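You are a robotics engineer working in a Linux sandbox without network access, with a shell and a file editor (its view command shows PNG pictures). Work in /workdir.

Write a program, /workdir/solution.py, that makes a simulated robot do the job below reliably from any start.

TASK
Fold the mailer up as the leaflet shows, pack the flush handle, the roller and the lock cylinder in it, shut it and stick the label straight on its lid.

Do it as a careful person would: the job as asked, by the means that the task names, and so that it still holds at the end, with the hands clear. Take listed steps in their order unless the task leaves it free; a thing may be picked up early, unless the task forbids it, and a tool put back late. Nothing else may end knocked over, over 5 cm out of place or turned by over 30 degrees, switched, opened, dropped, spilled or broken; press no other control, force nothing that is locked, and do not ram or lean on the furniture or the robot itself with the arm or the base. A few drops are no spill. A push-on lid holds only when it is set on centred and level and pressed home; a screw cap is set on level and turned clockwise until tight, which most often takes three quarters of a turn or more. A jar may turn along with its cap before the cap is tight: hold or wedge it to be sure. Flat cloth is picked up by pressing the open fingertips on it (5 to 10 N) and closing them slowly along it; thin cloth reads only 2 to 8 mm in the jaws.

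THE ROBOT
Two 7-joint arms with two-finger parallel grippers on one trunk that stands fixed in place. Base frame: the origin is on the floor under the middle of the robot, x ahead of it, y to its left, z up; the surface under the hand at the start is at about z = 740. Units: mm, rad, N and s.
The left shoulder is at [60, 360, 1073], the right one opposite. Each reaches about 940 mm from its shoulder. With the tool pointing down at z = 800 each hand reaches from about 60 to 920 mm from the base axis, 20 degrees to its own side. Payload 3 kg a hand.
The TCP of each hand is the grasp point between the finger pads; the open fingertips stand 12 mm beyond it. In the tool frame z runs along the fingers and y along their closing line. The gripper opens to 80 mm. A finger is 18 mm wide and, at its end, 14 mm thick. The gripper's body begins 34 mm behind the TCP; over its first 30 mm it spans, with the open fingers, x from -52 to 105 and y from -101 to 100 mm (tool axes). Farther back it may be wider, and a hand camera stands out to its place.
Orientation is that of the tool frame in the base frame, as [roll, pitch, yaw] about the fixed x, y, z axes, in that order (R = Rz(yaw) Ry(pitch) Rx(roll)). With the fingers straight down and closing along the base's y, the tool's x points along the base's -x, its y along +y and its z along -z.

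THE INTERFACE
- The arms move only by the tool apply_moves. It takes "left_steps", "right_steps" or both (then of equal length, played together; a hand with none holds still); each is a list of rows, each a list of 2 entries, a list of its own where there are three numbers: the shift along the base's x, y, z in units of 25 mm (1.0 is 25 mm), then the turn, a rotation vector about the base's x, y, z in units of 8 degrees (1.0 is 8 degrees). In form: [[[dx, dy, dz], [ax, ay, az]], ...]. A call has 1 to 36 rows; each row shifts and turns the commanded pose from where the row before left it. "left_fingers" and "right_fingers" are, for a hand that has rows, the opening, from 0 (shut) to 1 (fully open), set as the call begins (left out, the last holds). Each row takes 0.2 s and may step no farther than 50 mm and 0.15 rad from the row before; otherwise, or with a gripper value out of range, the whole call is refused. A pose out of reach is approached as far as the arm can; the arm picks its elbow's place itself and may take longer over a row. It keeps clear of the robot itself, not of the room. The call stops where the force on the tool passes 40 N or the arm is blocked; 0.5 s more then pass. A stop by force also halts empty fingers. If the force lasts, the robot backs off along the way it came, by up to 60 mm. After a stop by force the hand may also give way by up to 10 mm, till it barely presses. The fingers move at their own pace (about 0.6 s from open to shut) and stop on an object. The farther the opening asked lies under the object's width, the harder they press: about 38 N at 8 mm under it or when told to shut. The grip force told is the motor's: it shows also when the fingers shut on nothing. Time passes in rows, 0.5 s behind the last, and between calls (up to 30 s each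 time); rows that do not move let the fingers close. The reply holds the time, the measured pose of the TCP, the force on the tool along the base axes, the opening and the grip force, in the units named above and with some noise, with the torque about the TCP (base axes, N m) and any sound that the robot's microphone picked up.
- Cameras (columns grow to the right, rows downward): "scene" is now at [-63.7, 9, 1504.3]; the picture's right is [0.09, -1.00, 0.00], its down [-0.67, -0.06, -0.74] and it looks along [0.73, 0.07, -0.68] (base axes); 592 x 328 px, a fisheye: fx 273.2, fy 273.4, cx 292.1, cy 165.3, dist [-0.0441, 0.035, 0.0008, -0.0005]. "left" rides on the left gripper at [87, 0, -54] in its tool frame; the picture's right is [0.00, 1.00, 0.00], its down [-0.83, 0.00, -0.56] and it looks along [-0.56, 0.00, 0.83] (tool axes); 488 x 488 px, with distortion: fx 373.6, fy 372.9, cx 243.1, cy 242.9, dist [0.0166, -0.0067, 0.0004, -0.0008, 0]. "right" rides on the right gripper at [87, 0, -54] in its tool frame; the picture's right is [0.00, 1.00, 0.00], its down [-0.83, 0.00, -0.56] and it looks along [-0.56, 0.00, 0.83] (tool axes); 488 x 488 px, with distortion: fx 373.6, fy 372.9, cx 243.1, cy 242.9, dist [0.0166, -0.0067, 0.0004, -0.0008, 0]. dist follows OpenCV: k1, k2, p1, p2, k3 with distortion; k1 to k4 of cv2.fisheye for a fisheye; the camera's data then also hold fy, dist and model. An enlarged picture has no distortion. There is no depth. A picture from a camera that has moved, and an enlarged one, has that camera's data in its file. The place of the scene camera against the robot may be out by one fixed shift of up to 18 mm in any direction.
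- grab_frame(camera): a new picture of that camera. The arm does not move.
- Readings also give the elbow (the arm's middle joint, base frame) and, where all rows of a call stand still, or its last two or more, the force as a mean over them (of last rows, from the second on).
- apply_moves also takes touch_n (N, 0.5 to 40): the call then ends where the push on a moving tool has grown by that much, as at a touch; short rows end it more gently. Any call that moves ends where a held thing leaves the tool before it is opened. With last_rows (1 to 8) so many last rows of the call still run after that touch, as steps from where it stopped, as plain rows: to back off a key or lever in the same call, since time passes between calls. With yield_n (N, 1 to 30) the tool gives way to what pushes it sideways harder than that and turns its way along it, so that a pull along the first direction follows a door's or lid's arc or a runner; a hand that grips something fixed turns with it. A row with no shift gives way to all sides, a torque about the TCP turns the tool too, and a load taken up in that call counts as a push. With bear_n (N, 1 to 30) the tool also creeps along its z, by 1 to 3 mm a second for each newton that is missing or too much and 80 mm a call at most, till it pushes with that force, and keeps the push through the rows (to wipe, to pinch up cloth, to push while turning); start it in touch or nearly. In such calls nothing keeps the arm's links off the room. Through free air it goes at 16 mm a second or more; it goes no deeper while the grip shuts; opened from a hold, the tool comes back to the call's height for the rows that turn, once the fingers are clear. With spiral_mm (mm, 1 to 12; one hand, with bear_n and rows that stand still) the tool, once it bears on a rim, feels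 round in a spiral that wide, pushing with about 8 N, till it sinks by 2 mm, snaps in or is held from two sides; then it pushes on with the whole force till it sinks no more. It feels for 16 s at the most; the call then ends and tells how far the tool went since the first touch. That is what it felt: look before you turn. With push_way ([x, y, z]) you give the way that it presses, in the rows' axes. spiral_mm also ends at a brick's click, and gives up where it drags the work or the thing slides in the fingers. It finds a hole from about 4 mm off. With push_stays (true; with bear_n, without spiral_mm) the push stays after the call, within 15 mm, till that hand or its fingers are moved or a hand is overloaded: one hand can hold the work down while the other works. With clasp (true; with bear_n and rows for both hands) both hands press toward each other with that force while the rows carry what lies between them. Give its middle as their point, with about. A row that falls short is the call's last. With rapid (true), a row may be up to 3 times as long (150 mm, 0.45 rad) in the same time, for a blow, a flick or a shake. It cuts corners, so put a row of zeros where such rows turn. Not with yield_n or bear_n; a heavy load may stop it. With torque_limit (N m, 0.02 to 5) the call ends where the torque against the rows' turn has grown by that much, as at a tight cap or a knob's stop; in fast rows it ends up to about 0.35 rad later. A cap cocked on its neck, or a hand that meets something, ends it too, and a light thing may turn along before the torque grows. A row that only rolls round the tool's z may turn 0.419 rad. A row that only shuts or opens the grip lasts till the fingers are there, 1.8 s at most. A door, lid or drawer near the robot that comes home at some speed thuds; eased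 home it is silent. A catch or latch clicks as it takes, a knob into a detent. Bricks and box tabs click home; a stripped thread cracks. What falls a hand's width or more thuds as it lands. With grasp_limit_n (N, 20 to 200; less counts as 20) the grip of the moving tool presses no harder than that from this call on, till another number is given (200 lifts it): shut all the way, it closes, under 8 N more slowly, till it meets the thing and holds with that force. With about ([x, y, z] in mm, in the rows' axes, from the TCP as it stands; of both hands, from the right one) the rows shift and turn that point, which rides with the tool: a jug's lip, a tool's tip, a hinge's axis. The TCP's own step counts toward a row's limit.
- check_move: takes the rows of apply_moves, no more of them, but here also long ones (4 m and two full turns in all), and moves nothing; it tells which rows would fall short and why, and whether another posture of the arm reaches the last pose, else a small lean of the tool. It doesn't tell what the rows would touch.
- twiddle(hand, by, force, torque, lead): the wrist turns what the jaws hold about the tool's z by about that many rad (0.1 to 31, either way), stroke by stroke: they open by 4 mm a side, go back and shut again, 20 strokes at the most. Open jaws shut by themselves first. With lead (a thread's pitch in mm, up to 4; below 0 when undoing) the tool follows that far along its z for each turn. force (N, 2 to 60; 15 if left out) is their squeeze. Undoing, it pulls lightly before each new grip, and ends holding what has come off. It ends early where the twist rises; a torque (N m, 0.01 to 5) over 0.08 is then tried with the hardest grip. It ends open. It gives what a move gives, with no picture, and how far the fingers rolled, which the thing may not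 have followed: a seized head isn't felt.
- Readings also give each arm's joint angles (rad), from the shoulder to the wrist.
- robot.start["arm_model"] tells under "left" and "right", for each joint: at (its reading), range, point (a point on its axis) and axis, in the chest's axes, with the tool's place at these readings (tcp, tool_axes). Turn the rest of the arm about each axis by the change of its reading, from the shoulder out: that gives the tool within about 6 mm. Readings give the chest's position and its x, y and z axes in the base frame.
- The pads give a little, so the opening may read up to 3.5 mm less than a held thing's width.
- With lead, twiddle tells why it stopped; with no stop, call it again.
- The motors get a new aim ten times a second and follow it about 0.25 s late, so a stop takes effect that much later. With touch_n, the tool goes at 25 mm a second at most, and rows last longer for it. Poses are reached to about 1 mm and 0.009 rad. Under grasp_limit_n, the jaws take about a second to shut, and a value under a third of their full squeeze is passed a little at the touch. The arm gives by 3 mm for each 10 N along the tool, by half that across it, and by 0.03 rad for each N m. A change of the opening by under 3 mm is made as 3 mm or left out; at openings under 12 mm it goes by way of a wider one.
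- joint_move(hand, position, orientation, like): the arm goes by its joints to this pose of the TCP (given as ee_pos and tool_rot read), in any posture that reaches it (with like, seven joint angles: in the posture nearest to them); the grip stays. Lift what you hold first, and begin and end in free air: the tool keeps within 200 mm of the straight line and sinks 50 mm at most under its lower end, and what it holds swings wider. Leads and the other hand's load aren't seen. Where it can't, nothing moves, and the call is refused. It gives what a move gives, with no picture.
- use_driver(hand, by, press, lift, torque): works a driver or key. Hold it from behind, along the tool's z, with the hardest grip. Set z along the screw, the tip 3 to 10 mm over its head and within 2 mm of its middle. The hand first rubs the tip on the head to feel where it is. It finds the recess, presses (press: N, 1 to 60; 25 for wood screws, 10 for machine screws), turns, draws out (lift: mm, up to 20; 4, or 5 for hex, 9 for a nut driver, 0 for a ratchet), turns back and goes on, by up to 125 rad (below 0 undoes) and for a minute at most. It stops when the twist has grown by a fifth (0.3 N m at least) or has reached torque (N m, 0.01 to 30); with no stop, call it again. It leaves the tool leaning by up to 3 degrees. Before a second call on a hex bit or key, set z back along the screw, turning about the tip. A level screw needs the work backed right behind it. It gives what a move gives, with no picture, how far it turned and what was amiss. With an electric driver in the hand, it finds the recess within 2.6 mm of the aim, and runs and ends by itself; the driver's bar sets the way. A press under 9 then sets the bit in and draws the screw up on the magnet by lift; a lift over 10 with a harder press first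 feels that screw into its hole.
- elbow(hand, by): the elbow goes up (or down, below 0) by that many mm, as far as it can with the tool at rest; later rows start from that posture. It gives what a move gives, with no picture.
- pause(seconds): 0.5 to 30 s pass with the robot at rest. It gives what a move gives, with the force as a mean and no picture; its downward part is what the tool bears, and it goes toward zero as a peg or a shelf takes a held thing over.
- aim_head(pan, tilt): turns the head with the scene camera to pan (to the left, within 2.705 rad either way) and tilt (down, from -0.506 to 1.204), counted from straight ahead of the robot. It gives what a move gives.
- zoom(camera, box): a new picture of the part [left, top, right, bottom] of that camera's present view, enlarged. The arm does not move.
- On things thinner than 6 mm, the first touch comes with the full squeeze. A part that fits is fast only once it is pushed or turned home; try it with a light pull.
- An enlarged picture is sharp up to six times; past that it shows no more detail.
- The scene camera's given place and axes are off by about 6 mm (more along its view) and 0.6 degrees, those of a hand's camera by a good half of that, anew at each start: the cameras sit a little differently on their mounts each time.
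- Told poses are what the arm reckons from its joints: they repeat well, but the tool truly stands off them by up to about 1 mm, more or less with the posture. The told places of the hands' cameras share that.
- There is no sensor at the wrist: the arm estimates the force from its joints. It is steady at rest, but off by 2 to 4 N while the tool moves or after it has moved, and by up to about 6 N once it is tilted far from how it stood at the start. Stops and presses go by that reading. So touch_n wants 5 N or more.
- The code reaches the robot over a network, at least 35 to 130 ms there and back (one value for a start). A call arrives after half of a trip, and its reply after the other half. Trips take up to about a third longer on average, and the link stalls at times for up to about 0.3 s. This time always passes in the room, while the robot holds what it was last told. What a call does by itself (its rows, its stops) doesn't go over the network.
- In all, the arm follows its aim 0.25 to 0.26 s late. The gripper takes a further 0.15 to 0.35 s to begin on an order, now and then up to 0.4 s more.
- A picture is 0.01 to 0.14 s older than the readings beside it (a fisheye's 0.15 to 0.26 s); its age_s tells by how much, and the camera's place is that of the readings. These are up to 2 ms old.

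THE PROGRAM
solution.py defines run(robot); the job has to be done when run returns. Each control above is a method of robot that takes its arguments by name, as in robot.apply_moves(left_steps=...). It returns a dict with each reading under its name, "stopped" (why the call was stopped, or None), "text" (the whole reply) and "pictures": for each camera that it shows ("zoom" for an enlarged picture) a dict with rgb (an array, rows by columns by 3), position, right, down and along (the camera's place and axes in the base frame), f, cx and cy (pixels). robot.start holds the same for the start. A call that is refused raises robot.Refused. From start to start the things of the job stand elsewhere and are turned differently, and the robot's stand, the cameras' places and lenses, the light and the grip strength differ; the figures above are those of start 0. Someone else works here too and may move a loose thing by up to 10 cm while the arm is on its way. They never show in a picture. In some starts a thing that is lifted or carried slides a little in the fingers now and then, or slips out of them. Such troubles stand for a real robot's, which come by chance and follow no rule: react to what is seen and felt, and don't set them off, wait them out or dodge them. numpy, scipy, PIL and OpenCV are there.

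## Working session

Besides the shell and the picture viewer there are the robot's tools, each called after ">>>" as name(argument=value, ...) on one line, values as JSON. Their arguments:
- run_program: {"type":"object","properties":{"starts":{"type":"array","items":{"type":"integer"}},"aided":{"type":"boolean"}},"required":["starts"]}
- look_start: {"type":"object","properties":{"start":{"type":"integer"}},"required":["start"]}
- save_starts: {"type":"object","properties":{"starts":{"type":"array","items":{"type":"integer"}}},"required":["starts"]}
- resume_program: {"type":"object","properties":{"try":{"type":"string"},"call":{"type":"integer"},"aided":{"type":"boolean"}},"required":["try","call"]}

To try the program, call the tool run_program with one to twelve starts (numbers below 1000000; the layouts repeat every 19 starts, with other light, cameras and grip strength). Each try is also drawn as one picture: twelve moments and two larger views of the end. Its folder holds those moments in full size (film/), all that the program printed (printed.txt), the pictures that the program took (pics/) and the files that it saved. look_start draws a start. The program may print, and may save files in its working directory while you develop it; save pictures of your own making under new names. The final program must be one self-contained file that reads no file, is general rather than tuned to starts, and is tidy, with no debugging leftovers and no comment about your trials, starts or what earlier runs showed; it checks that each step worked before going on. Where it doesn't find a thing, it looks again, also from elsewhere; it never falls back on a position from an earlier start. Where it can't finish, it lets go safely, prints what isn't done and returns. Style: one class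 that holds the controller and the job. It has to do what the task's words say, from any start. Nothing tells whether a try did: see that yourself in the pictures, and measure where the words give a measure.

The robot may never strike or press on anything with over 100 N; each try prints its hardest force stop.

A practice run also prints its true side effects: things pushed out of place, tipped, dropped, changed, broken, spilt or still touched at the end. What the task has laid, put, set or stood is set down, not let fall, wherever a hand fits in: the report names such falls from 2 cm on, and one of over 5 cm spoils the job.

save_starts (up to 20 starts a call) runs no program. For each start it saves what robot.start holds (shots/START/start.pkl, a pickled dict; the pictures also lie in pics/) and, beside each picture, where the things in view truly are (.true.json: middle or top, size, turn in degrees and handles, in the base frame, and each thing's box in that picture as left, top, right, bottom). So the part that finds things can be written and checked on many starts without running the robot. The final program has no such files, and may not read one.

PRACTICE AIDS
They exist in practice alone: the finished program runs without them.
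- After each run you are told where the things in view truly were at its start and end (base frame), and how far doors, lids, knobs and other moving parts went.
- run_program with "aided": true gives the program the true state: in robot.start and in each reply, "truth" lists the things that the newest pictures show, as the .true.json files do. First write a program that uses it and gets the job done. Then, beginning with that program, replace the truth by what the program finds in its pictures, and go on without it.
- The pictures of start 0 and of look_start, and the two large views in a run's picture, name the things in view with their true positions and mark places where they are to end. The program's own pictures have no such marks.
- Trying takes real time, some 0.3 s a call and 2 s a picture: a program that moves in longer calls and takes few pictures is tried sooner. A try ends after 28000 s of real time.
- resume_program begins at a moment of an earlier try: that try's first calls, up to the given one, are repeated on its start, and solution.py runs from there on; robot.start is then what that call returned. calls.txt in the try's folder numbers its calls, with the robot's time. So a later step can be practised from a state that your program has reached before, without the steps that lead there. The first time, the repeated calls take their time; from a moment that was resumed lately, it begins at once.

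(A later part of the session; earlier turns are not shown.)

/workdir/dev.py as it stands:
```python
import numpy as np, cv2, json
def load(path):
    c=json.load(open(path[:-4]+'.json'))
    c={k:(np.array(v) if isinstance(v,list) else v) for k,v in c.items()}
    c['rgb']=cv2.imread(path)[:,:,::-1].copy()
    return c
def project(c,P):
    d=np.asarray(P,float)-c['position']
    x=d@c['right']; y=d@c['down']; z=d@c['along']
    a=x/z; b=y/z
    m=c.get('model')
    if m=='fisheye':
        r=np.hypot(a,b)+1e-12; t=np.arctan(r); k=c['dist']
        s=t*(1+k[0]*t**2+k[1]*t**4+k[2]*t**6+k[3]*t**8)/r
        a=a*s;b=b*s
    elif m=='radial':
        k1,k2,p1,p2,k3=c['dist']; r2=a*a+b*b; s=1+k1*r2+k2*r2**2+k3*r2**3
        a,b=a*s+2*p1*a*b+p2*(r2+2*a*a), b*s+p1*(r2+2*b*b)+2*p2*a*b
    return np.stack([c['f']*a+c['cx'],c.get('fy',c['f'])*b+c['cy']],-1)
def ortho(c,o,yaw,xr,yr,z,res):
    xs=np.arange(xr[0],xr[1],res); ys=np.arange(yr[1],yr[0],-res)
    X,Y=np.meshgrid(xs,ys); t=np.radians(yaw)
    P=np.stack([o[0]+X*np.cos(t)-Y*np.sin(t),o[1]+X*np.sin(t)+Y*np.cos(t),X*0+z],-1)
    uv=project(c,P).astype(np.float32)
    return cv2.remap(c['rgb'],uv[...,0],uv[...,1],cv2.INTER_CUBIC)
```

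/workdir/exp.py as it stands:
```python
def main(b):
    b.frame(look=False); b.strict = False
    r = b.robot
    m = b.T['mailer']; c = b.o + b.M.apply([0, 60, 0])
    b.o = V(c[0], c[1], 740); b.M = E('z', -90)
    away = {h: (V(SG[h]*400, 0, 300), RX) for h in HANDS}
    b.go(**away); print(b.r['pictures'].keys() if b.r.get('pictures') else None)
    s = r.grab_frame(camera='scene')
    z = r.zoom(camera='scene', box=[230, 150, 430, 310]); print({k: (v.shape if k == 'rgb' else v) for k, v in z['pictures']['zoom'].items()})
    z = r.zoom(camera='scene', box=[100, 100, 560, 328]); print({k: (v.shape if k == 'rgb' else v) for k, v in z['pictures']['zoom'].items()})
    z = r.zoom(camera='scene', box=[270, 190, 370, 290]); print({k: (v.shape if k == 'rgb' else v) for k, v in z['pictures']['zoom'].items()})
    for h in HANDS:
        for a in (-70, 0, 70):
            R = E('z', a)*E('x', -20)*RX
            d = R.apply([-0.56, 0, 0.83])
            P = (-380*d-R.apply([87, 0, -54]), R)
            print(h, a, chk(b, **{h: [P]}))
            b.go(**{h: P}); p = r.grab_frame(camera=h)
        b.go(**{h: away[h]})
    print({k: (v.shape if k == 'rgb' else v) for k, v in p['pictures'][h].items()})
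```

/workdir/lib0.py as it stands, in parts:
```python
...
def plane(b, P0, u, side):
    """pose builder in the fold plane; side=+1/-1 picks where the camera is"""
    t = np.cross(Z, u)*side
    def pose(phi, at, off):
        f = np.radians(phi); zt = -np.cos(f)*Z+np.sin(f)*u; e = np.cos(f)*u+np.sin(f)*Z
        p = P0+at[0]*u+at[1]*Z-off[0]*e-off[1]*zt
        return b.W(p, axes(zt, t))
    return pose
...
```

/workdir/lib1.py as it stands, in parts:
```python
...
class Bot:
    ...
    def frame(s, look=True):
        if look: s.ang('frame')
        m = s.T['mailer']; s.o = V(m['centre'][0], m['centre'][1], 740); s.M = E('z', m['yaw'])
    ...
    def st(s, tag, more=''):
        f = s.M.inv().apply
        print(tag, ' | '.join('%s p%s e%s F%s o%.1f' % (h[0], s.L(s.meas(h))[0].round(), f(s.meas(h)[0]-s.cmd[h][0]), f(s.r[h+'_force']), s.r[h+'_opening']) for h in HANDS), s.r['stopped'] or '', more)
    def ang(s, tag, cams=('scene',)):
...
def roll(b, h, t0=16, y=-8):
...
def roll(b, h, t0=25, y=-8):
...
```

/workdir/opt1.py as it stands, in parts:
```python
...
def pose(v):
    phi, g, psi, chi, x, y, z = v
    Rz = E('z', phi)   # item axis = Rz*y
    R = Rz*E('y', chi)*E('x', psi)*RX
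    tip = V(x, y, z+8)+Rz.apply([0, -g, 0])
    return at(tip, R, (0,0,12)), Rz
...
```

View /workdir/v/a.png

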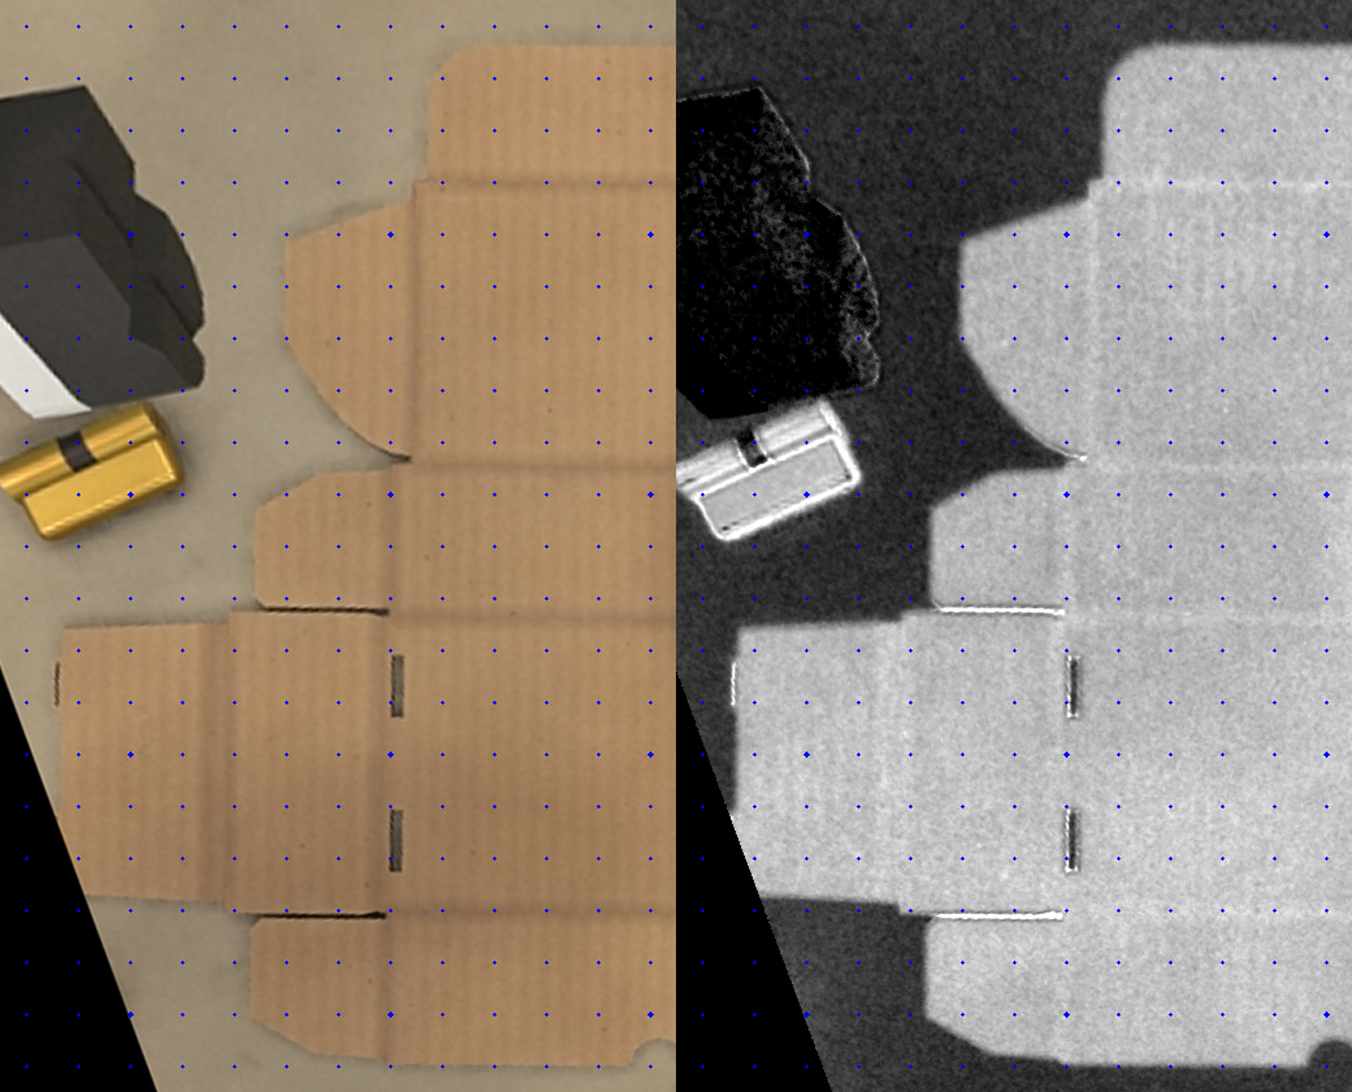

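```bash
mkdir -p /workdir/src && cd /workdir && cat > src/a_geom.py <<'E'
"""Fold a roll-end mailer with two arms, pack it, shut it and label it.

Lengths are in mm and angles in degrees. A pose is a pair (position, rotation) of a
hand's TCP. Unless said otherwise it is given in the mailer's frame: the origin lies on
the table under the middle of the mailer's base, x runs to its right, y toward its lid.
"""
import itertools

import cv2
import numpy as np
from scipy.spatial.transform import Rotation

TABLE = 740.0
CARD = 3.0
HANDS = ('left', 'right')
SIDE = {'left': -1, 'right': 1}
OTHER = {'left': 'right', 'right': 'left'}


def vec(*values):
    return np.array(values, float)


def sin(angle):
    return np.sin(np.radians(angle))


def cos(angle):
    return np.cos(np.radians(angle))


def wrap(angle, period=360):
    return (angle + period / 2) % period - period / 2


def turn(axis, angle):
    return Rotation.from_euler(axis, angle, degrees=True)


def axes(z, x):
    """The rotation whose z axis is z and whose x axis lies nearest to x."""
    z = np.array(z, float) / np.linalg.norm(z)
    x = np.array(x, float) - z * np.dot(x, z)
    x /= np.linalg.norm(x)
    return Rotation.from_matrix(np.stack([x, np.cross(z, x), z], 1))


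def at(point, rot, spot=(0, 0, 12)):
    """The pose that brings a spot of the tool (its fingertips, if not given) to a point."""
    return np.array(point, float) - rot.apply(np.array(spot, float)), rot


def about(pose, centre, rot):
    centre = np.array(centre, float)
    return centre + rot.apply(pose[0] - centre), rot * pose[1]


def shifted(pose, dx=0.0, dy=0.0, dz=0.0):
    return pose[0] + vec(dx, dy, dz), pose[1]


def back(pose, distance):
    """The pose drawn back along the fingers."""
    return pose[0] - pose[1].apply([0, 0, distance]), pose[1]


def corners(low, high):
    return np.array(list(itertools.product(*zip(low, high))), float)


def mirrored(half):
    return half + [(-x, y) for x, y in reversed(half)]


def blank_panels():
    """name: (parent, a point of its crease, the axis that folds it up, its flat outline)"""
    panels = {
        'base': (None, None, None, mirrored([(108.3, -56.5), (108.3, 56.5)])),
        'front': ('base', (0, -56.5), (-1, 0), mirrored([(104.8, -115.5), (104.8, -56.5)])),
        'back': ('base', (0, 56.5), (1, 0), mirrored([(104.8, 56.5), (104.8, 115.5)])),
        'lid': ('back', (0, 115.5), (1, 0), mirrored([(97, 115.5), (97, 225)])),
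        'tuck': ('lid', (0, 225), (1, 0),
                 mirrored([(91.5, 225), (91, 256), (88, 267), (80, 274.5), (69, 277)])),
    }
    ear = [(104.8, 58.5), (156, 60), (156, 97), (131, 111), (104.8, 113.5)]
    sides = {
        'back ear': ('back', 104.8, ear),
        'front ear': ('front', 104.8, [(x, -y) for x, y in ear]),
        'outer': ('base', 108.3, [(108.3, -57.5), (167.3, -57.5), (167.3, 57.5), (108.3, 57.5)]),
        'top': ('outer', 167.3, [(167.3, -54), (174.2, -54), (174.2, 54), (167.3, 54)]),
        'inner': ('top', 174.2, [(174.2, -53.5), (230.5, -51.5), (230.5, 51.5), (174.2, 53.5)]),
        'wing': ('lid', 97, [(97, 117), (107, 120.5), (120.5, 130), (136, 147.5), (146, 165),
                             (146, 201.5), (97, 216)]),
    }
    for hand, s in SIDE.items():
        for name, (parent, crease, outline) in sides.items():
            parent = parent if parent in panels else f'{hand} {parent}'
            panels[f'{hand} {name}'] = (parent, (s * crease, 0), (0, -s),
                                        [(s * x, y) for x, y in outline])
    return panels


def rim_of(outline, spacing=5.0):
    """Points along an outline, and the direction of the outline at each."""
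    outline = np.array(outline, float)
    points, ways = [], []
    for start, end in zip(outline, np.roll(outline, -1, 0)):
        length = np.linalg.norm(end - start)
        count = max(1, int(length / spacing))
        points += [start + (end - start) * (i + 0.5) / count for i in range(count)]
        ways += [(end - start) / length] * count
    return np.array(points), np.array(ways)


PANELS = blank_panels()
CREASES = [name for name in PANELS if name != 'base']
RIMS = {name: rim_of(panel[3]) for name, panel in PANELS.items()}


def panel_frames(state):
    """Rotation matrix and shift that take each flat panel to its place in the base frame."""
    c, s = cos(state['yaw']), sin(state['yaw'])
    frames = {'base': (np.array([[c, -s, 0], [s, c, 0], [0, 0, 1]]),
                       vec(state['x'], state['y'], TABLE + CARD / 2))}
    for name in CREASES:
        parent, (px, py), (ax, ay), _ = PANELS[name]
        cross = np.array([[0, 0, ay], [0, 0, -ax], [-ay, ax, 0]], float)
        rot = np.eye(3) + sin(state[name]) * cross + (1 - cos(state[name])) * cross @ cross
        crease = vec(px, py, 0)
        parent_rot, parent_shift = frames[parent]
        frames[name] = parent_rot @ rot, parent_shift + parent_rot @ (crease - rot @ crease)
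    return frames


def panel_points(frames, name, points, face=0):
    """Points of a flat panel in the base frame; face is 1 inside, -1 outside, 0 between."""
    rot, shift = frames[name]
    return np.array(points, float) @ rot[:, :2].T + shift + rot[:, 2] * face * CARD / 2


def hand_boxes(opening):
    """Boxes (low corner, high corner) in the tool frame that hold a hand, fingers first."""
    boxes = []
    for s in (-1, 1):
        for thick, z0, z1 in ((14, -7, 12), (24, -34, -7)):
            y0, y1 = sorted((s * opening / 2, s * (opening / 2 + thick)))
            boxes.append(((-10, y0, z0), (10, y1, z1)))
    return boxes + [((-22, -101, -66), (22, 101, -34)), ((-32, -101, -100), (32, 101, -48)),
                    ((-52, -18, -86), (-28, 18, -42)), ((28, -15, -85), (112, 15, -42)),
                    ((-50, -50, -230), (50, 50, -100))]


def project(camera, points):
    """Pixel and depth of points of the base frame."""
    local = (np.asarray(points, float) - camera['position']) @ camera['axes']
    depth = local[..., 2]
    a, b = (local[..., i] / np.maximum(depth, 1e-3) for i in (0, 1))
    square = a * a + b * b
    if camera.get('model') == 'fisheye':
        radius = np.sqrt(square) + 1e-12
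        angle = np.arctan(radius)
        gain = angle * np.polyval([*camera['dist'][::-1], 1], angle ** 2) / radius
        a, b = a * gain, b * gain
    elif camera.get('dist') is not None:
        k1, k2, p1, p2, k3 = camera['dist']
        gain = np.polyval([k3, k2, k1, 1], np.minimum(square, 1.5))
        a, b = (a * gain + 2 * p1 * a * b + p2 * (square + 2 * a * a),
                b * gain + 2 * p2 * a * b + p1 * (square + 2 * b * b))
    return np.stack([camera['f'] * a + camera['cx'],
                     camera.get('fy', camera['f']) * b + camera['cy']], -1), depth


def sample(image, pixels, outside=0.0):
    """An image's values at an array (rows, columns, 2) of pixels."""
    pixels = np.clip(pixels, -1e4, 1e4).astype(np.float32)
    return cv2.remap(image, pixels[..., 0], pixels[..., 1], cv2.INTER_LINEAR,
                     borderValue=(outside,) * 4)


def fill(mask, pixels, convex=False):
    """Paint a polygon, or the hull of some pixels, into a mask."""
    pixels = np.round(np.clip(pixels, -1e4, 1e4) * 16).astype(np.int32)
    cv2.fillPoly(mask, [cv2.convexHull(pixels) if convex else pixels], 1, shift=4)


def chroma(rgb, blur=0.8):
    """Redness and yellowness, which shadows hardly change, and the log of the brightness."""
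    log = np.log(cv2.GaussianBlur(rgb.astype(np.float32), (0, 0), blur) + 4)
    return np.stack([log[..., 0] - log[..., 1], log[..., 1] - log[..., 2], log[..., 1]], -1)
E
cat > t.py <<'E'
exec(open('src/a_geom.py').read())
import json,pickle
from dev import load, ortho
# colour statistics of card / table / items in all shots
for k in range(0,19,2):
    out=[]
    for cam in ('scene','left','right'):
        c=load(f'shots/{k}/pics/000_{cam}.png'); c['axes']=np.stack([c['right'],c['down'],c['along']],1)
        T={t['name']:t for t in json.load(open(f'shots/{k}/pics/000_scene.true.json'))['things']}
        m=T['mailer']; st=dict(x=m['centre'][0],y=m['centre'][1],yaw=m['yaw'],**{n:0 for n in CREASES})
        F=panel_frames(st); mask=np.zeros(c['rgb'].shape[:2],np.uint8)
        for n in PANELS: fill(mask,project(c,panel_points(F,n,PANELS[n][3]))[0])
        ch=chroma(c['rgb']); K=np.ones((9,9),np.uint8)
        i=cv2.erode(mask,K)>0; o=(cv2.dilate(mask,K,iterations=3)>0)&(cv2.dilate(mask,K)==0)
        if i.sum()<200: continue
        f=lambda a:'%.2f/%.2f/%.1f(%.3f)'%(*np.median(a,0),1.48*np.median(abs(a[:,0]-np.median(a[:,0]))))
        out.append(cam[0]+' '+f(ch[i])+' '+f(ch[o]))
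    print(k,' | '.join(out))
E
python3 t.py
```

```text
0 s 0.25/0.27/5.0(0.009) 0.13/0.15/5.1(0.009) | l 0.20/0.26/5.2(0.006) 0.08/0.13/5.2(0.007) | r 0.16/0.24/5.0(0.012) 0.04/0.11/5.1(0.011)
2 s 0.24/0.27/4.8(0.021) 0.12/0.15/5.0(0.015) | l 0.15/0.22/5.1(0.008) 0.03/0.10/5.2(0.007) | r 0.20/0.28/4.8(0.033) 0.07/0.14/5.0(0.006)
4 s 0.17/0.22/4.8(0.011) 0.04/0.10/4.9(0.010) | r 0.22/0.25/4.8(0.014) 0.09/0.12/4.9(0.011)
6 s 0.22/0.29/5.1(0.005) 0.10/0.18/5.1(0.007) | r 0.22/0.28/5.1(0.006) 0.09/0.16/5.2(0.003)
8 s 0.22/0.30/4.8(0.010) 0.10/0.18/4.8(0.013) | l 0.21/0.28/5.0(0.008) 0.09/0.15/5.0(0.005) | r 0.23/0.31/4.9(0.016) 0.11/0.19/5.0(0.013)
10 s 0.20/0.27/5.0(0.007) 0.08/0.14/5.1(0.009) | l 0.22/0.23/5.0(0.006) 0.10/0.10/5.1(0.005) | r 0.23/0.28/5.0(0.009) 0.11/0.15/5.0(0.007)
12 s 0.19/0.25/4.9(0.006) 0.07/0.12/5.0(0.006) | l 0.22/0.24/5.0(0.005) 0.10/0.11/5.0(0.004) | r 0.23/0.27/5.0(0.008) 0.11/0.15/5.0(0.007)
14 s 0.19/0.26/4.9(0.011) 0.06/0.13/5.0(0.008) | l 0.22/0.28/5.1(0.010) 0.09/0.15/5.2(0.006) | r 0.14/0.21/4.9(0.019) 0.00/0.09/5.0(0.006)
16 s 0.16/0.21/5.0(0.014) 0.04/0.09/5.1(0.010) | l 0.19/0.19/5.1(0.004) 0.07/0.07/5.2(0.004) | r 0.15/0.20/5.1(0.016) 0.03/0.08/5.3(0.009)
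18 s 0.20/0.23/5.0(0.008) 0.08/0.12/5.0(0.012) | l 0.23/0.25/5.0(0.008) 0.11/0.12/5.0(0.009) | r 0.20/0.28/5.0(0.008) 0.08/0.16/5.0(0.009)
```

```bash
cd /workdir && cat > src/c_see.py <<'E'

    # ---- pictures

    def picture(self, camera, around=None):
        """A new picture of a camera; with around, one enlarged to hold these points."""
        if around is None:
            self.reading = self.robot.grab_frame(camera=camera)
            view = dict(self.reading['pictures'][camera])
        else:
            pixels = project(self.corrected(self.overview), around)[0]
            height, width = self.overview['rgb'].shape[:2]
            low = np.clip(pixels.min(0), 0, (width - 40, height - 40))
            high = np.clip(pixels.max(0), low + 39, (width - 1, height - 1))
            reply = self.robot.zoom(camera=camera, box=[int(v) for v in (*low, *high)])
            view = dict(reply['pictures']['zoom'])
        return self.prepare(view, camera)

    def prepare(self, view, camera):
        view['camera'] = camera
        view['axes'] = np.stack([view['right'], view['down'], view['along']], 1).astype(float)
        view['position'] = np.array(view['position'], float)
        view['chroma'] = chroma(view['rgb'])
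        view['hidden'] = self.robot_mask(view)
        return view

    def corrected(self, view, state=None):
        """A picture's camera with the error of its mount taken out."""
        error = [(state or self.state)[view['camera'], i] for i in range(6)]
        twist = Rotation.from_rotvec(error[3:], degrees=True).as_matrix()
        return {**view, 'position': view['position'] + view['axes'] @ error[:3],
                'axes': view['axes'] @ twist}

    def robot_mask(self, view):
        """The pixels that the arms and hands may cover."""
        camera = self.corrected(view)
        parts = []
        for hand in HANDS:
            position, rot = self.measured(hand)
            boxes = hand_boxes(self.reading[hand + '_opening'])
            own = hand == view['camera']
            parts += [position + rot.apply(corners(vec(*low) - 2, vec(*high) + 2))
                      for low, high in (boxes[:4] if own else boxes)]
            if not own:
                joints = [vec(60, -360 * SIDE[hand], 1073), self.reading[hand + '_elbow'],
                          position - rot.apply([0, 0, 240])]
                parts += [point + BALL * 95 for start, end in zip(joints, joints[1:])
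                          for point in np.linspace(start, end, 9)]
        mask = np.zeros(view['rgb'].shape[:2], np.uint8)
        for part in parts:
            pixels, depth = project(camera, part)
            if depth.min() > 10:
                fill(mask, pixels, convex=True)
        return mask > 0

    def cardness(self, view):
        """1 where a picture has the colour of card, 0 for the table's, else not a number."""
        if 'card' not in view:
            tint = view['chroma'][..., :2] - self.table_tint[view['camera']]
            level = (tint @ CARD_TINT / (CARD_TINT @ CARD_TINT)).astype(np.float32)
            vivid = cv2.morphologyEx(np.uint8(level > 2.8), cv2.MORPH_OPEN, np.ones((5, 5)))
            unknown = view['hidden'] | (cv2.dilate(vivid, np.ones((7, 7))) > 0)
            view['card'] = np.where(unknown, np.nan, np.clip(level, 0, 1)).astype(np.float32)
        return view['card']

    def from_above(self, view, image, grid, height=0.0, outside=0.0):
        """An image as it falls on the points (rows, columns, 2) of a level plane."""
        points = np.dstack([grid, np.full(grid.shape[:2], TABLE + height)])
        pixels, depth = project(self.corrected(view), points)
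        pixels[depth < 10] = -10
        return sample(image, pixels, outside)

    def learn_tint(self, view):
        """Take the table's colour in this camera from the two commonest colours on it."""
        tint = self.from_above(view, view['chroma'], MAP, outside=np.nan)[..., :2]
        seen = self.from_above(view, np.uint8(~view['hidden']), MAP) > 0
        bins = np.arange(-0.3, 0.6, 0.01)
        tint = tint[seen & np.isfinite(tint).all(-1)]
        counts = np.histogram2d(*tint.T, [bins, bins])[0]
        counts = cv2.GaussianBlur(counts, (0, 0), 1.2)
        both = counts * np.roll(counts, -np.round(CARD_TINT / 0.01).astype(int), (0, 1))
        self.table_tint[view['camera']] = bins[list(np.unravel_index(both.argmax(), both.shape))] + 0.005

    # ---- the mailer in pictures

    @staticmethod
    def silhouette(camera, frames):
        mask = np.zeros(camera['rgb'].shape[:2], np.uint8)
        for name, panel in PANELS.items():
            faces = [panel_points(frames, name, panel[3], face) for face in (-1, 1)]
            pixels, depth = project(camera, np.concatenate(faces))
            if depth.min() > 10:
                fill(mask, pixels, convex=True)
        return mask

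    def search_mailer(self, view, yaws):
        """Find the mailer anywhere on the table; returns the share of it that matches."""
        card = np.nan_to_num(2 * self.from_above(view, self.cardness(view), MAP, outside=np.nan) - 1)
        half = 100
        card = np.pad(card, half).astype(np.float32)
        eye = self.corrected(view)['position']
        best = (-np.inf, None, None)
        for yaw in yaws:
            frames = panel_frames({**self.state, 'yaw': yaw})
            shape = np.zeros((2 * half + 1,) * 2, np.uint8)
            for name, panel in PANELS.items():
                points = panel_points(frames, name, panel[3]) - eye
                points = eye + points * (TABLE - eye[2]) / points[:, 2:]
                fill(shape, (points[:, 1::-1] - (self.state['y'], self.state['x'])) / CELL + half)
            rim = cv2.dilate(shape, np.ones((7, 7))) - shape
            template = (shape.astype(np.float32) - rim) / (shape.sum() + rim.sum())
            _, score, _, (column, row) = cv2.minMaxLoc(cv2.matchTemplate(card, template, cv2.TM_CCORR))
            if score > best[0]:
                best = (score, MAP[row, column], yaw)
        self.state.update(x=float(best[1][0]), y=float(best[1][1]), yaw=wrap(best[2]))
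        return best[0]

    def match_edges(self, view, state, reach):
        """Pair points of the mailer's expected silhouette with the edges of card near them."""
        camera, frames = self.corrected(view, state), panel_frames(state)
        mask = self.silhouette(camera, frames)
        names = np.concatenate([[name] * len(RIMS[name][0]) for name in PANELS])
        flat = np.concatenate([RIMS[name][0] for name in PANELS])

        def rim(step, face):
            return project(camera, np.concatenate([
                panel_points(frames, name, points + step * ways, face)
                for name, (points, ways) in RIMS.items()]))

        (inner, depth), (outer, _), (ahead, _) = rim(0, 1), rim(0, -1), rim(1, 1)
        normal = (ahead - inner)[:, ::-1] * (1, -1)
        normal /= np.linalg.norm(normal, axis=1, keepdims=True) + 1e-9
        index = np.tile(np.arange(len(flat)), 2)
        normal = np.concatenate([normal, -normal])
        face = np.where(((inner - outer)[index] * normal).sum(1) > 0, 1, -1)
        pixel = np.where(face[:, None] > 0, inner[index], outer[index])
        beyond = sample(mask, pixel[:, None] + normal[:, None] * vec(2.5, 4.5)[:, None], 1)
        keep = (beyond.max(1) == 0) & (depth[index] > 30)
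        index, normal, face, pixel = index[keep], normal[keep], face[keep], pixel[keep]
        if not len(index):
            return None
        scale = camera['f'] / depth[index]
        span = int(np.ceil(reach * np.median(scale))) + 4
        offsets = np.arange(-span, span + 1.0)
        profile = sample(self.cardness(view), pixel[:, None] + normal[:, None] * offsets[:, None], np.nan)
        fall = sum(weight * (profile[:, 3 - k:profile.shape[1] - 3 - k]
                             - profile[:, 3 + k:profile.shape[1] - 3 + k])
                   for k, weight in ((1, 0.4), (2, 0.4), (3, 0.2)))
        offsets = offsets[3:-3]
        seen = np.isfinite(fall[:, len(offsets) // 2])
        fall = np.nan_to_num(fall)
        peak = np.clip((fall * (1 - 0.3 * (offsets / span) ** 2)).argmax(1), 1, len(offsets) - 2)
        low, top, high = (fall[np.arange(len(peak)), peak + k] for k in (-1, 0, 1))
        found = (top > 0.4) & (top >= np.maximum(low, high)) & (np.minimum(low, high) > 0)
        shift = offsets[peak] + 0.5 * (high - low) / np.maximum(2 * top - low - high, 1e-3)
        return {'view': view, 'names': names[index][found], 'flat': flat[index][found],
                'face': face[found], 'normal': normal[found] / scale[found, None],
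                'pixel': (pixel + normal * shift[:, None])[found], 'seen': names[index][seen]}

    def edge_errors(self, matches, state):
        """How far, in mm, each matched point lies off its edge."""
        frames, errors = panel_frames(state), []
        for match in matches:
            points = np.zeros((len(match['names']), 3))
            for name, rows in match['rows'].items():
                points[rows] = panel_points(frames, name, match['flat'][rows], match['face'][rows, None])
            pixels = project(self.corrected(match['view'], state), points)[0]
            errors.append(((pixels - match['pixel']) * match['normal']).sum(1))
        return np.concatenate(errors)

    def fit(self, views, doubt, reaches=(10, 6, 3, 2)):
        """Fit the values named in doubt (name: likely error) to the edges in some pictures.

        Returns the share of the silhouette in sight that was met, and its length.
        """
        keys, spread = list(doubt), np.array(list(doubt.values()), float)
        state, change = dict(self.state), np.zeros(len(keys))

        def changed(by):
            return {**self.state, **{k: self.state[k] + v for k, v in zip(keys, by * spread)}}

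        for reach in reaches:
            matches = [m for m in (self.match_edges(view, state, reach) for view in views) if m]
            if sum(len(m['names']) for m in matches) < 10:
                return 0.0, 0.0
            for match in matches:
                match['rows'] = {n: np.flatnonzero(match['names'] == n) for n in set(match['names'])}
            errors = self.edge_errors(matches, state)
            slopes = np.stack([(self.edge_errors(matches, changed(change + step)) - errors) / 0.01
                               for step in 0.01 * np.eye(len(keys))], 1)
            step = np.zeros(len(keys))
            for width in np.geomspace(reach, reach / 4, 6):
                weights = 0.5 / (1 + ((errors + slopes @ step) / width) ** 2) ** 2
                information = slopes.T @ (slopes * weights[:, None]) + np.eye(len(keys))
                step = -np.linalg.solve(information, slopes.T @ (weights * errors) + change)
            change = change + step
            state = changed(change)
        self.state = state
        self.error = dict(zip(keys, spread * np.sqrt(np.diag(np.linalg.inv(information)))))
        self.last = matches, errors + slopes @ step
        met = (np.abs(errors + slopes @ step) < 1.5).sum()
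        return met / max(sum(len(m['seen']) for m in matches), 1), met * 5.0
E
cat >> src/a_geom.py <<'E'


BALL = np.array([v / np.linalg.norm(v) for v in corners((-1, -1, -1), (1, 1, 1))]
                + [*np.eye(3), *-np.eye(3)])
CARD_TINT = vec(0.12, 0.125)
CELL = 4.0
MAP = np.stack(np.meshgrid(np.arange(120, 960, CELL), np.arange(-760, 560, CELL), indexing='ij'), -1)
E
cat > off.py <<'E'
# offline harness
import json,pickle,glob,time,sys
exec(open('/workdir/src/a_geom.py').read())
np.set_printoptions(precision=2,suppress=True,linewidth=200)
exec("class Off:\n"+open('/workdir/src/c_see.py').read()+(open('/workdir/src/d_things.py').read() if glob.glob('/workdir/src/d_things.py') else ''))
from dev import load
def measured(s,h): return np.array(s.reading[h+'_ee_pos']), Rotation.from_euler('xyz',s.reading[h+'_tool_rot'])
Off.measured=measured
def new(reading=None):
    o=Off(); o.reading=reading; o.table_tint={}
    o.state={'x':450.,'y':0.,'yaw':-90.,**{n:0. for n in CREASES},**{(c,i):0. for c in ('scene',)+HANDS for i in range(6)}}
    return o
def shot(k):
    st=pickle.load(open(f'/workdir/shots/{k}/start.pkl','rb')); o=new(st)
    T={}
    for c in ('left','right','scene'): T.update({t['name']:t for t in json.load(open(f'/workdir/shots/{k}/pics/000_{c}.true.json'))['things']})
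    return o,T
def overlay(o,v):
    im=v['rgb'][:,:,::-1].copy(); cam=o.corrected(v); F=panel_frames(o.state)
    im[v['hidden']]=(im[v['hidden']]*0.6).astype(np.uint8)
    for n in PANELS:
        p,d=project(cam,panel_points(F,n,PANELS[n][3]))
        if d.min()>10: cv2.polylines(im,[np.round(p*16).astype(np.int32)],True,(255,80,0),1,cv2.LINE_AA,4)
    return im
E
cat > t.py <<'E'
exec(open('off.py').read())
for k in range(19):
    o,T=shot(k); t0=time.time()
    v=o.prepare(dict(o.reading['pictures']['scene']),'scene'); o.learn_tint(v)
    sc=o.search_mailer(v,range(0,360,5)); q=o.fit([v],dict(x=10,y=10,yaw=5))
    m=T['mailer']; print(k,o.table_tint['scene'],'%.2f'%sc,np.array(q),vec(o.state['x']-m['centre'][0],o.state['y']-m['centre'][1],wrap(o.state['yaw']-m['yaw'])),'%.1fs'%(time.time()-t0))
E
python3 t.py
```

```text
Traceback (most recent call last):
  File "/workdir/t.py", line 5, in <module>
    sc=o.search_mailer(v,range(0,360,5)); q=o.fit([v],dict(x=10,y=10,yaw=5))
  File "<string>", line 112, in search_mailer
cv2.error: OpenCV(4.12.0) /io/opencv/modules/imgproc/src/templmatch.cpp:1168: error: (-215:Assertion failed) (depth == CV_8U || depth == CV_32F) && type == _templ.type() && _img.dims() <= 2 in function 'matchTemplate'
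```

```bash
cd /workdir && sed -i 's|template = (shape.astype(np.float32) - rim) / (shape.sum() + rim.sum())|template = (shape.astype(np.float32) - rim) / float(shape.sum() + rim.sum())|' src/c_see.py && python3 t.py
```

```text
0 [0.13 0.15] 0.85 [  0.38 585.  ] [-3.01 -5.23  1.  ] 0.4s
1 [0.07 0.2 ] 0.83 [  0.38 585.  ] [  9.03 -21.49  -0.2 ] 0.3s
2 [0.12 0.15] 0.82 [  0.27 420.  ] [37.23 13.04  0.84] 0.3s
3 [0.11 0.16] 0.83 [  0.36 565.  ] [  7.78 -11.29  -0.38] 0.3s
4 [0.04 0.1 ] 0.86 [  0.39 600.  ] [-4.36 10.99  0.01] 0.3s
5 [0.07 0.14] 0.81 [  0.3 465. ] [10.79 20.71  0.04] 0.3s
6 [0.1  0.18] 0.81 [  0.47 725.  ] [ 5.51 -4.53 -0.98] 0.3s
7 [0.06 0.15] 0.84 [   0.8 1250. ] [-9.79  2.45 -0.57] 0.3s
8 [0.1  0.18] 0.84 [  0.34 520.  ] [-2.43 -3.12 -0.44] 0.3s
9 [0.05 0.07] 0.80 [   0.77 1190.  ] [-4.83 -3.85 -0.31] 0.3s
10 [0.08 0.15] 0.84 [  0.65 900.  ] [-11.26  -7.87  -0.08] 0.4s
11 [0.09 0.18] 0.84 [  0.31 475.  ] [-2.41  5.44 -0.45] 0.3s
12 [0.07 0.13] 0.87 [   0.65 1030.  ] [12.94 -0.91 -0.41] 0.3s
13 [0.14 0.23] 0.85 [   0.75 1155.  ] [14.53 12.21 -0.13] 0.3s
14 [0.06 0.13] 0.87 [  0.38 575.  ] [16.31  2.95 -0.31] 0.3s
15 [0.05 0.16] 0.83 [  0.4 605. ] [21.42 15.45  0.17] 0.3s
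16 [0.04 0.1 ] 0.77 [  0.31 475.  ] [ 6.58  3.83 -1.18] 0.3s
17 [0.02 0.07] 0.75 [  0.29 450.  ] [14.84 -3.58  0.41] 0.4s
18 [0.09 0.12] 0.79 [  0.62 935.  ] [14.59 21.65  0.04] 0.3s
```

```bash
cd /workdir && cat > t.py <<'E'
exec(open('off.py').read())
from dev import ortho
rows=[]
for name,z,xr,yr,res in (('flush handle',757,70,35,0.5),('roller',755,70,35,0.5),('lock cylinder',753,70,35,0.5),('label',815,140,110,1.0)):
    ims=[]
    for k in range(19):
        for cam in HANDS:
            T={t['name']:t for t in json.load(open(f'shots/{k}/pics/000_{cam}.true.json'))['things']}
            if name in T and len(ims)<(10 if name!='label' else 5):
                t=T[name]; b=t['box']
                if b[0]<5 or b[1]<5 or b[2]>482 or b[3]>345: continue
                c=load(f'shots/{k}/pics/000_{cam}.png'); im=ortho(c,t['centre'],t['yaw'],(-xr,xr),(-yr,yr),z,res)[:,:,::-1].copy()
                cv2.putText(im,str(k),(2,12),0,0.45,(0,0,255)); cv2.circle(im,(im.shape[1]//2,im.shape[0]//2),2,(255,0,0),-1); ims.append(im)
    print(name,len(ims))
    while len(ims)%5: ims.append(ims[0]*0)
    rows+=[np.hstack(ims[i:i+5]) for i in range(0,len(ims),5)]
cv2.imwrite('v/a.png',np.vstack(rows))
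E
python3 t.py
```

```text
Traceback (most recent call last):
  File "/workdir/t.py", line 10, in <module>
    t=T[name]; b=t['box']
                 ~^^^^^^^
KeyError: 'box'
```

View /workdir/v/a.png

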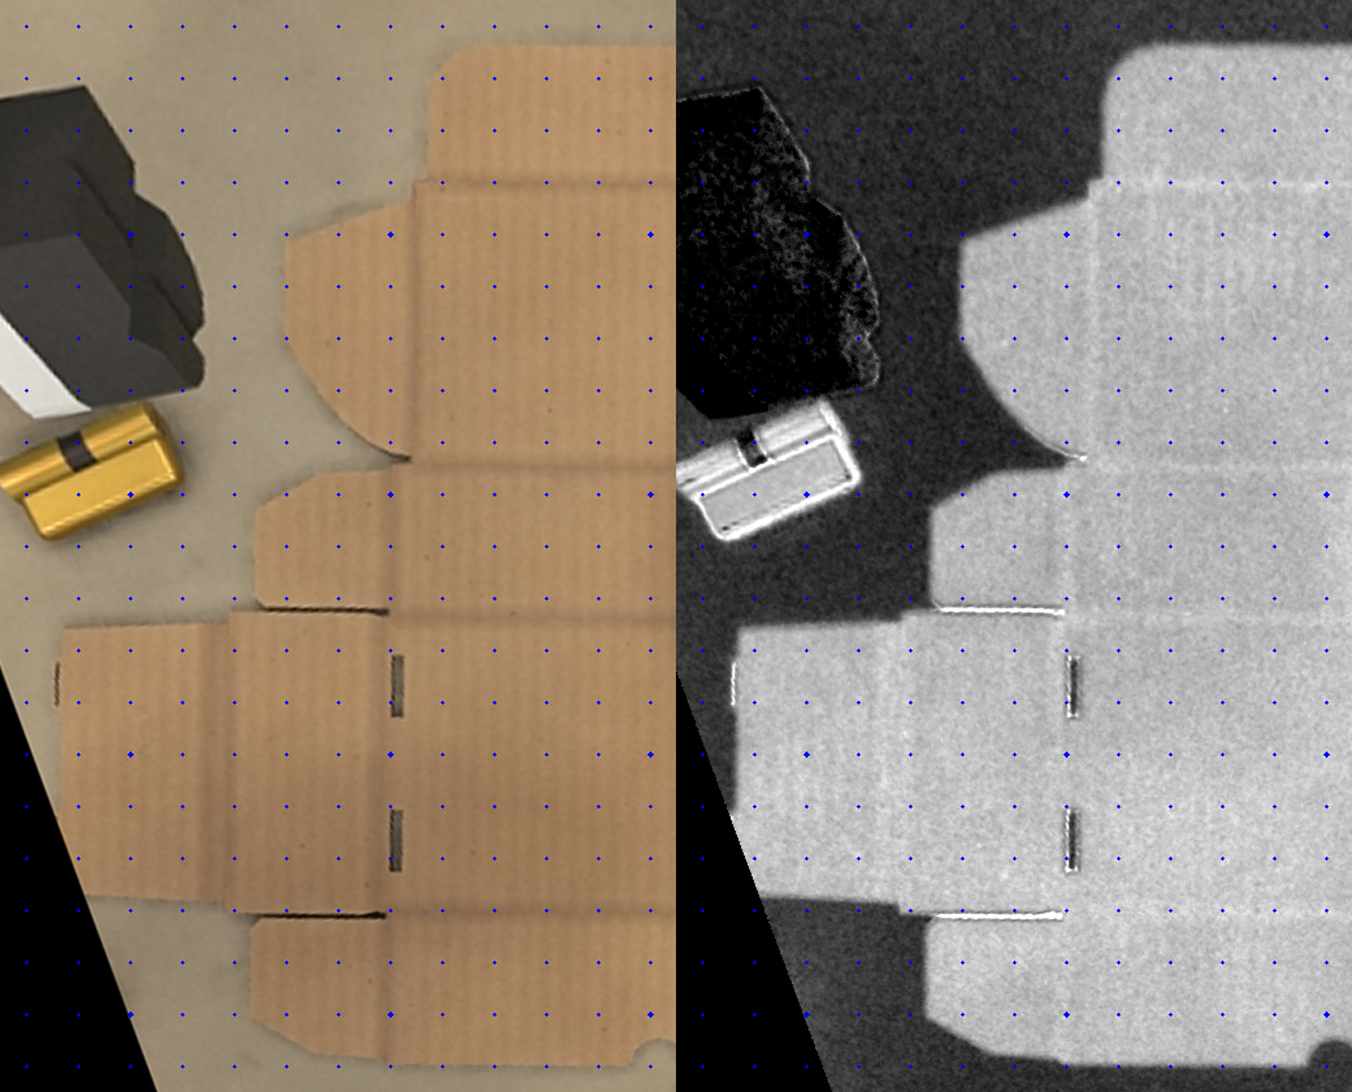

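```bash
cd /workdir && sed -i "s/if name in T and len/if name in T and 'box' in T[name] and len/" t.py && python3 t.py
```

```text
flush handle 10
roller 5
lock cylinder 5
label 2
```

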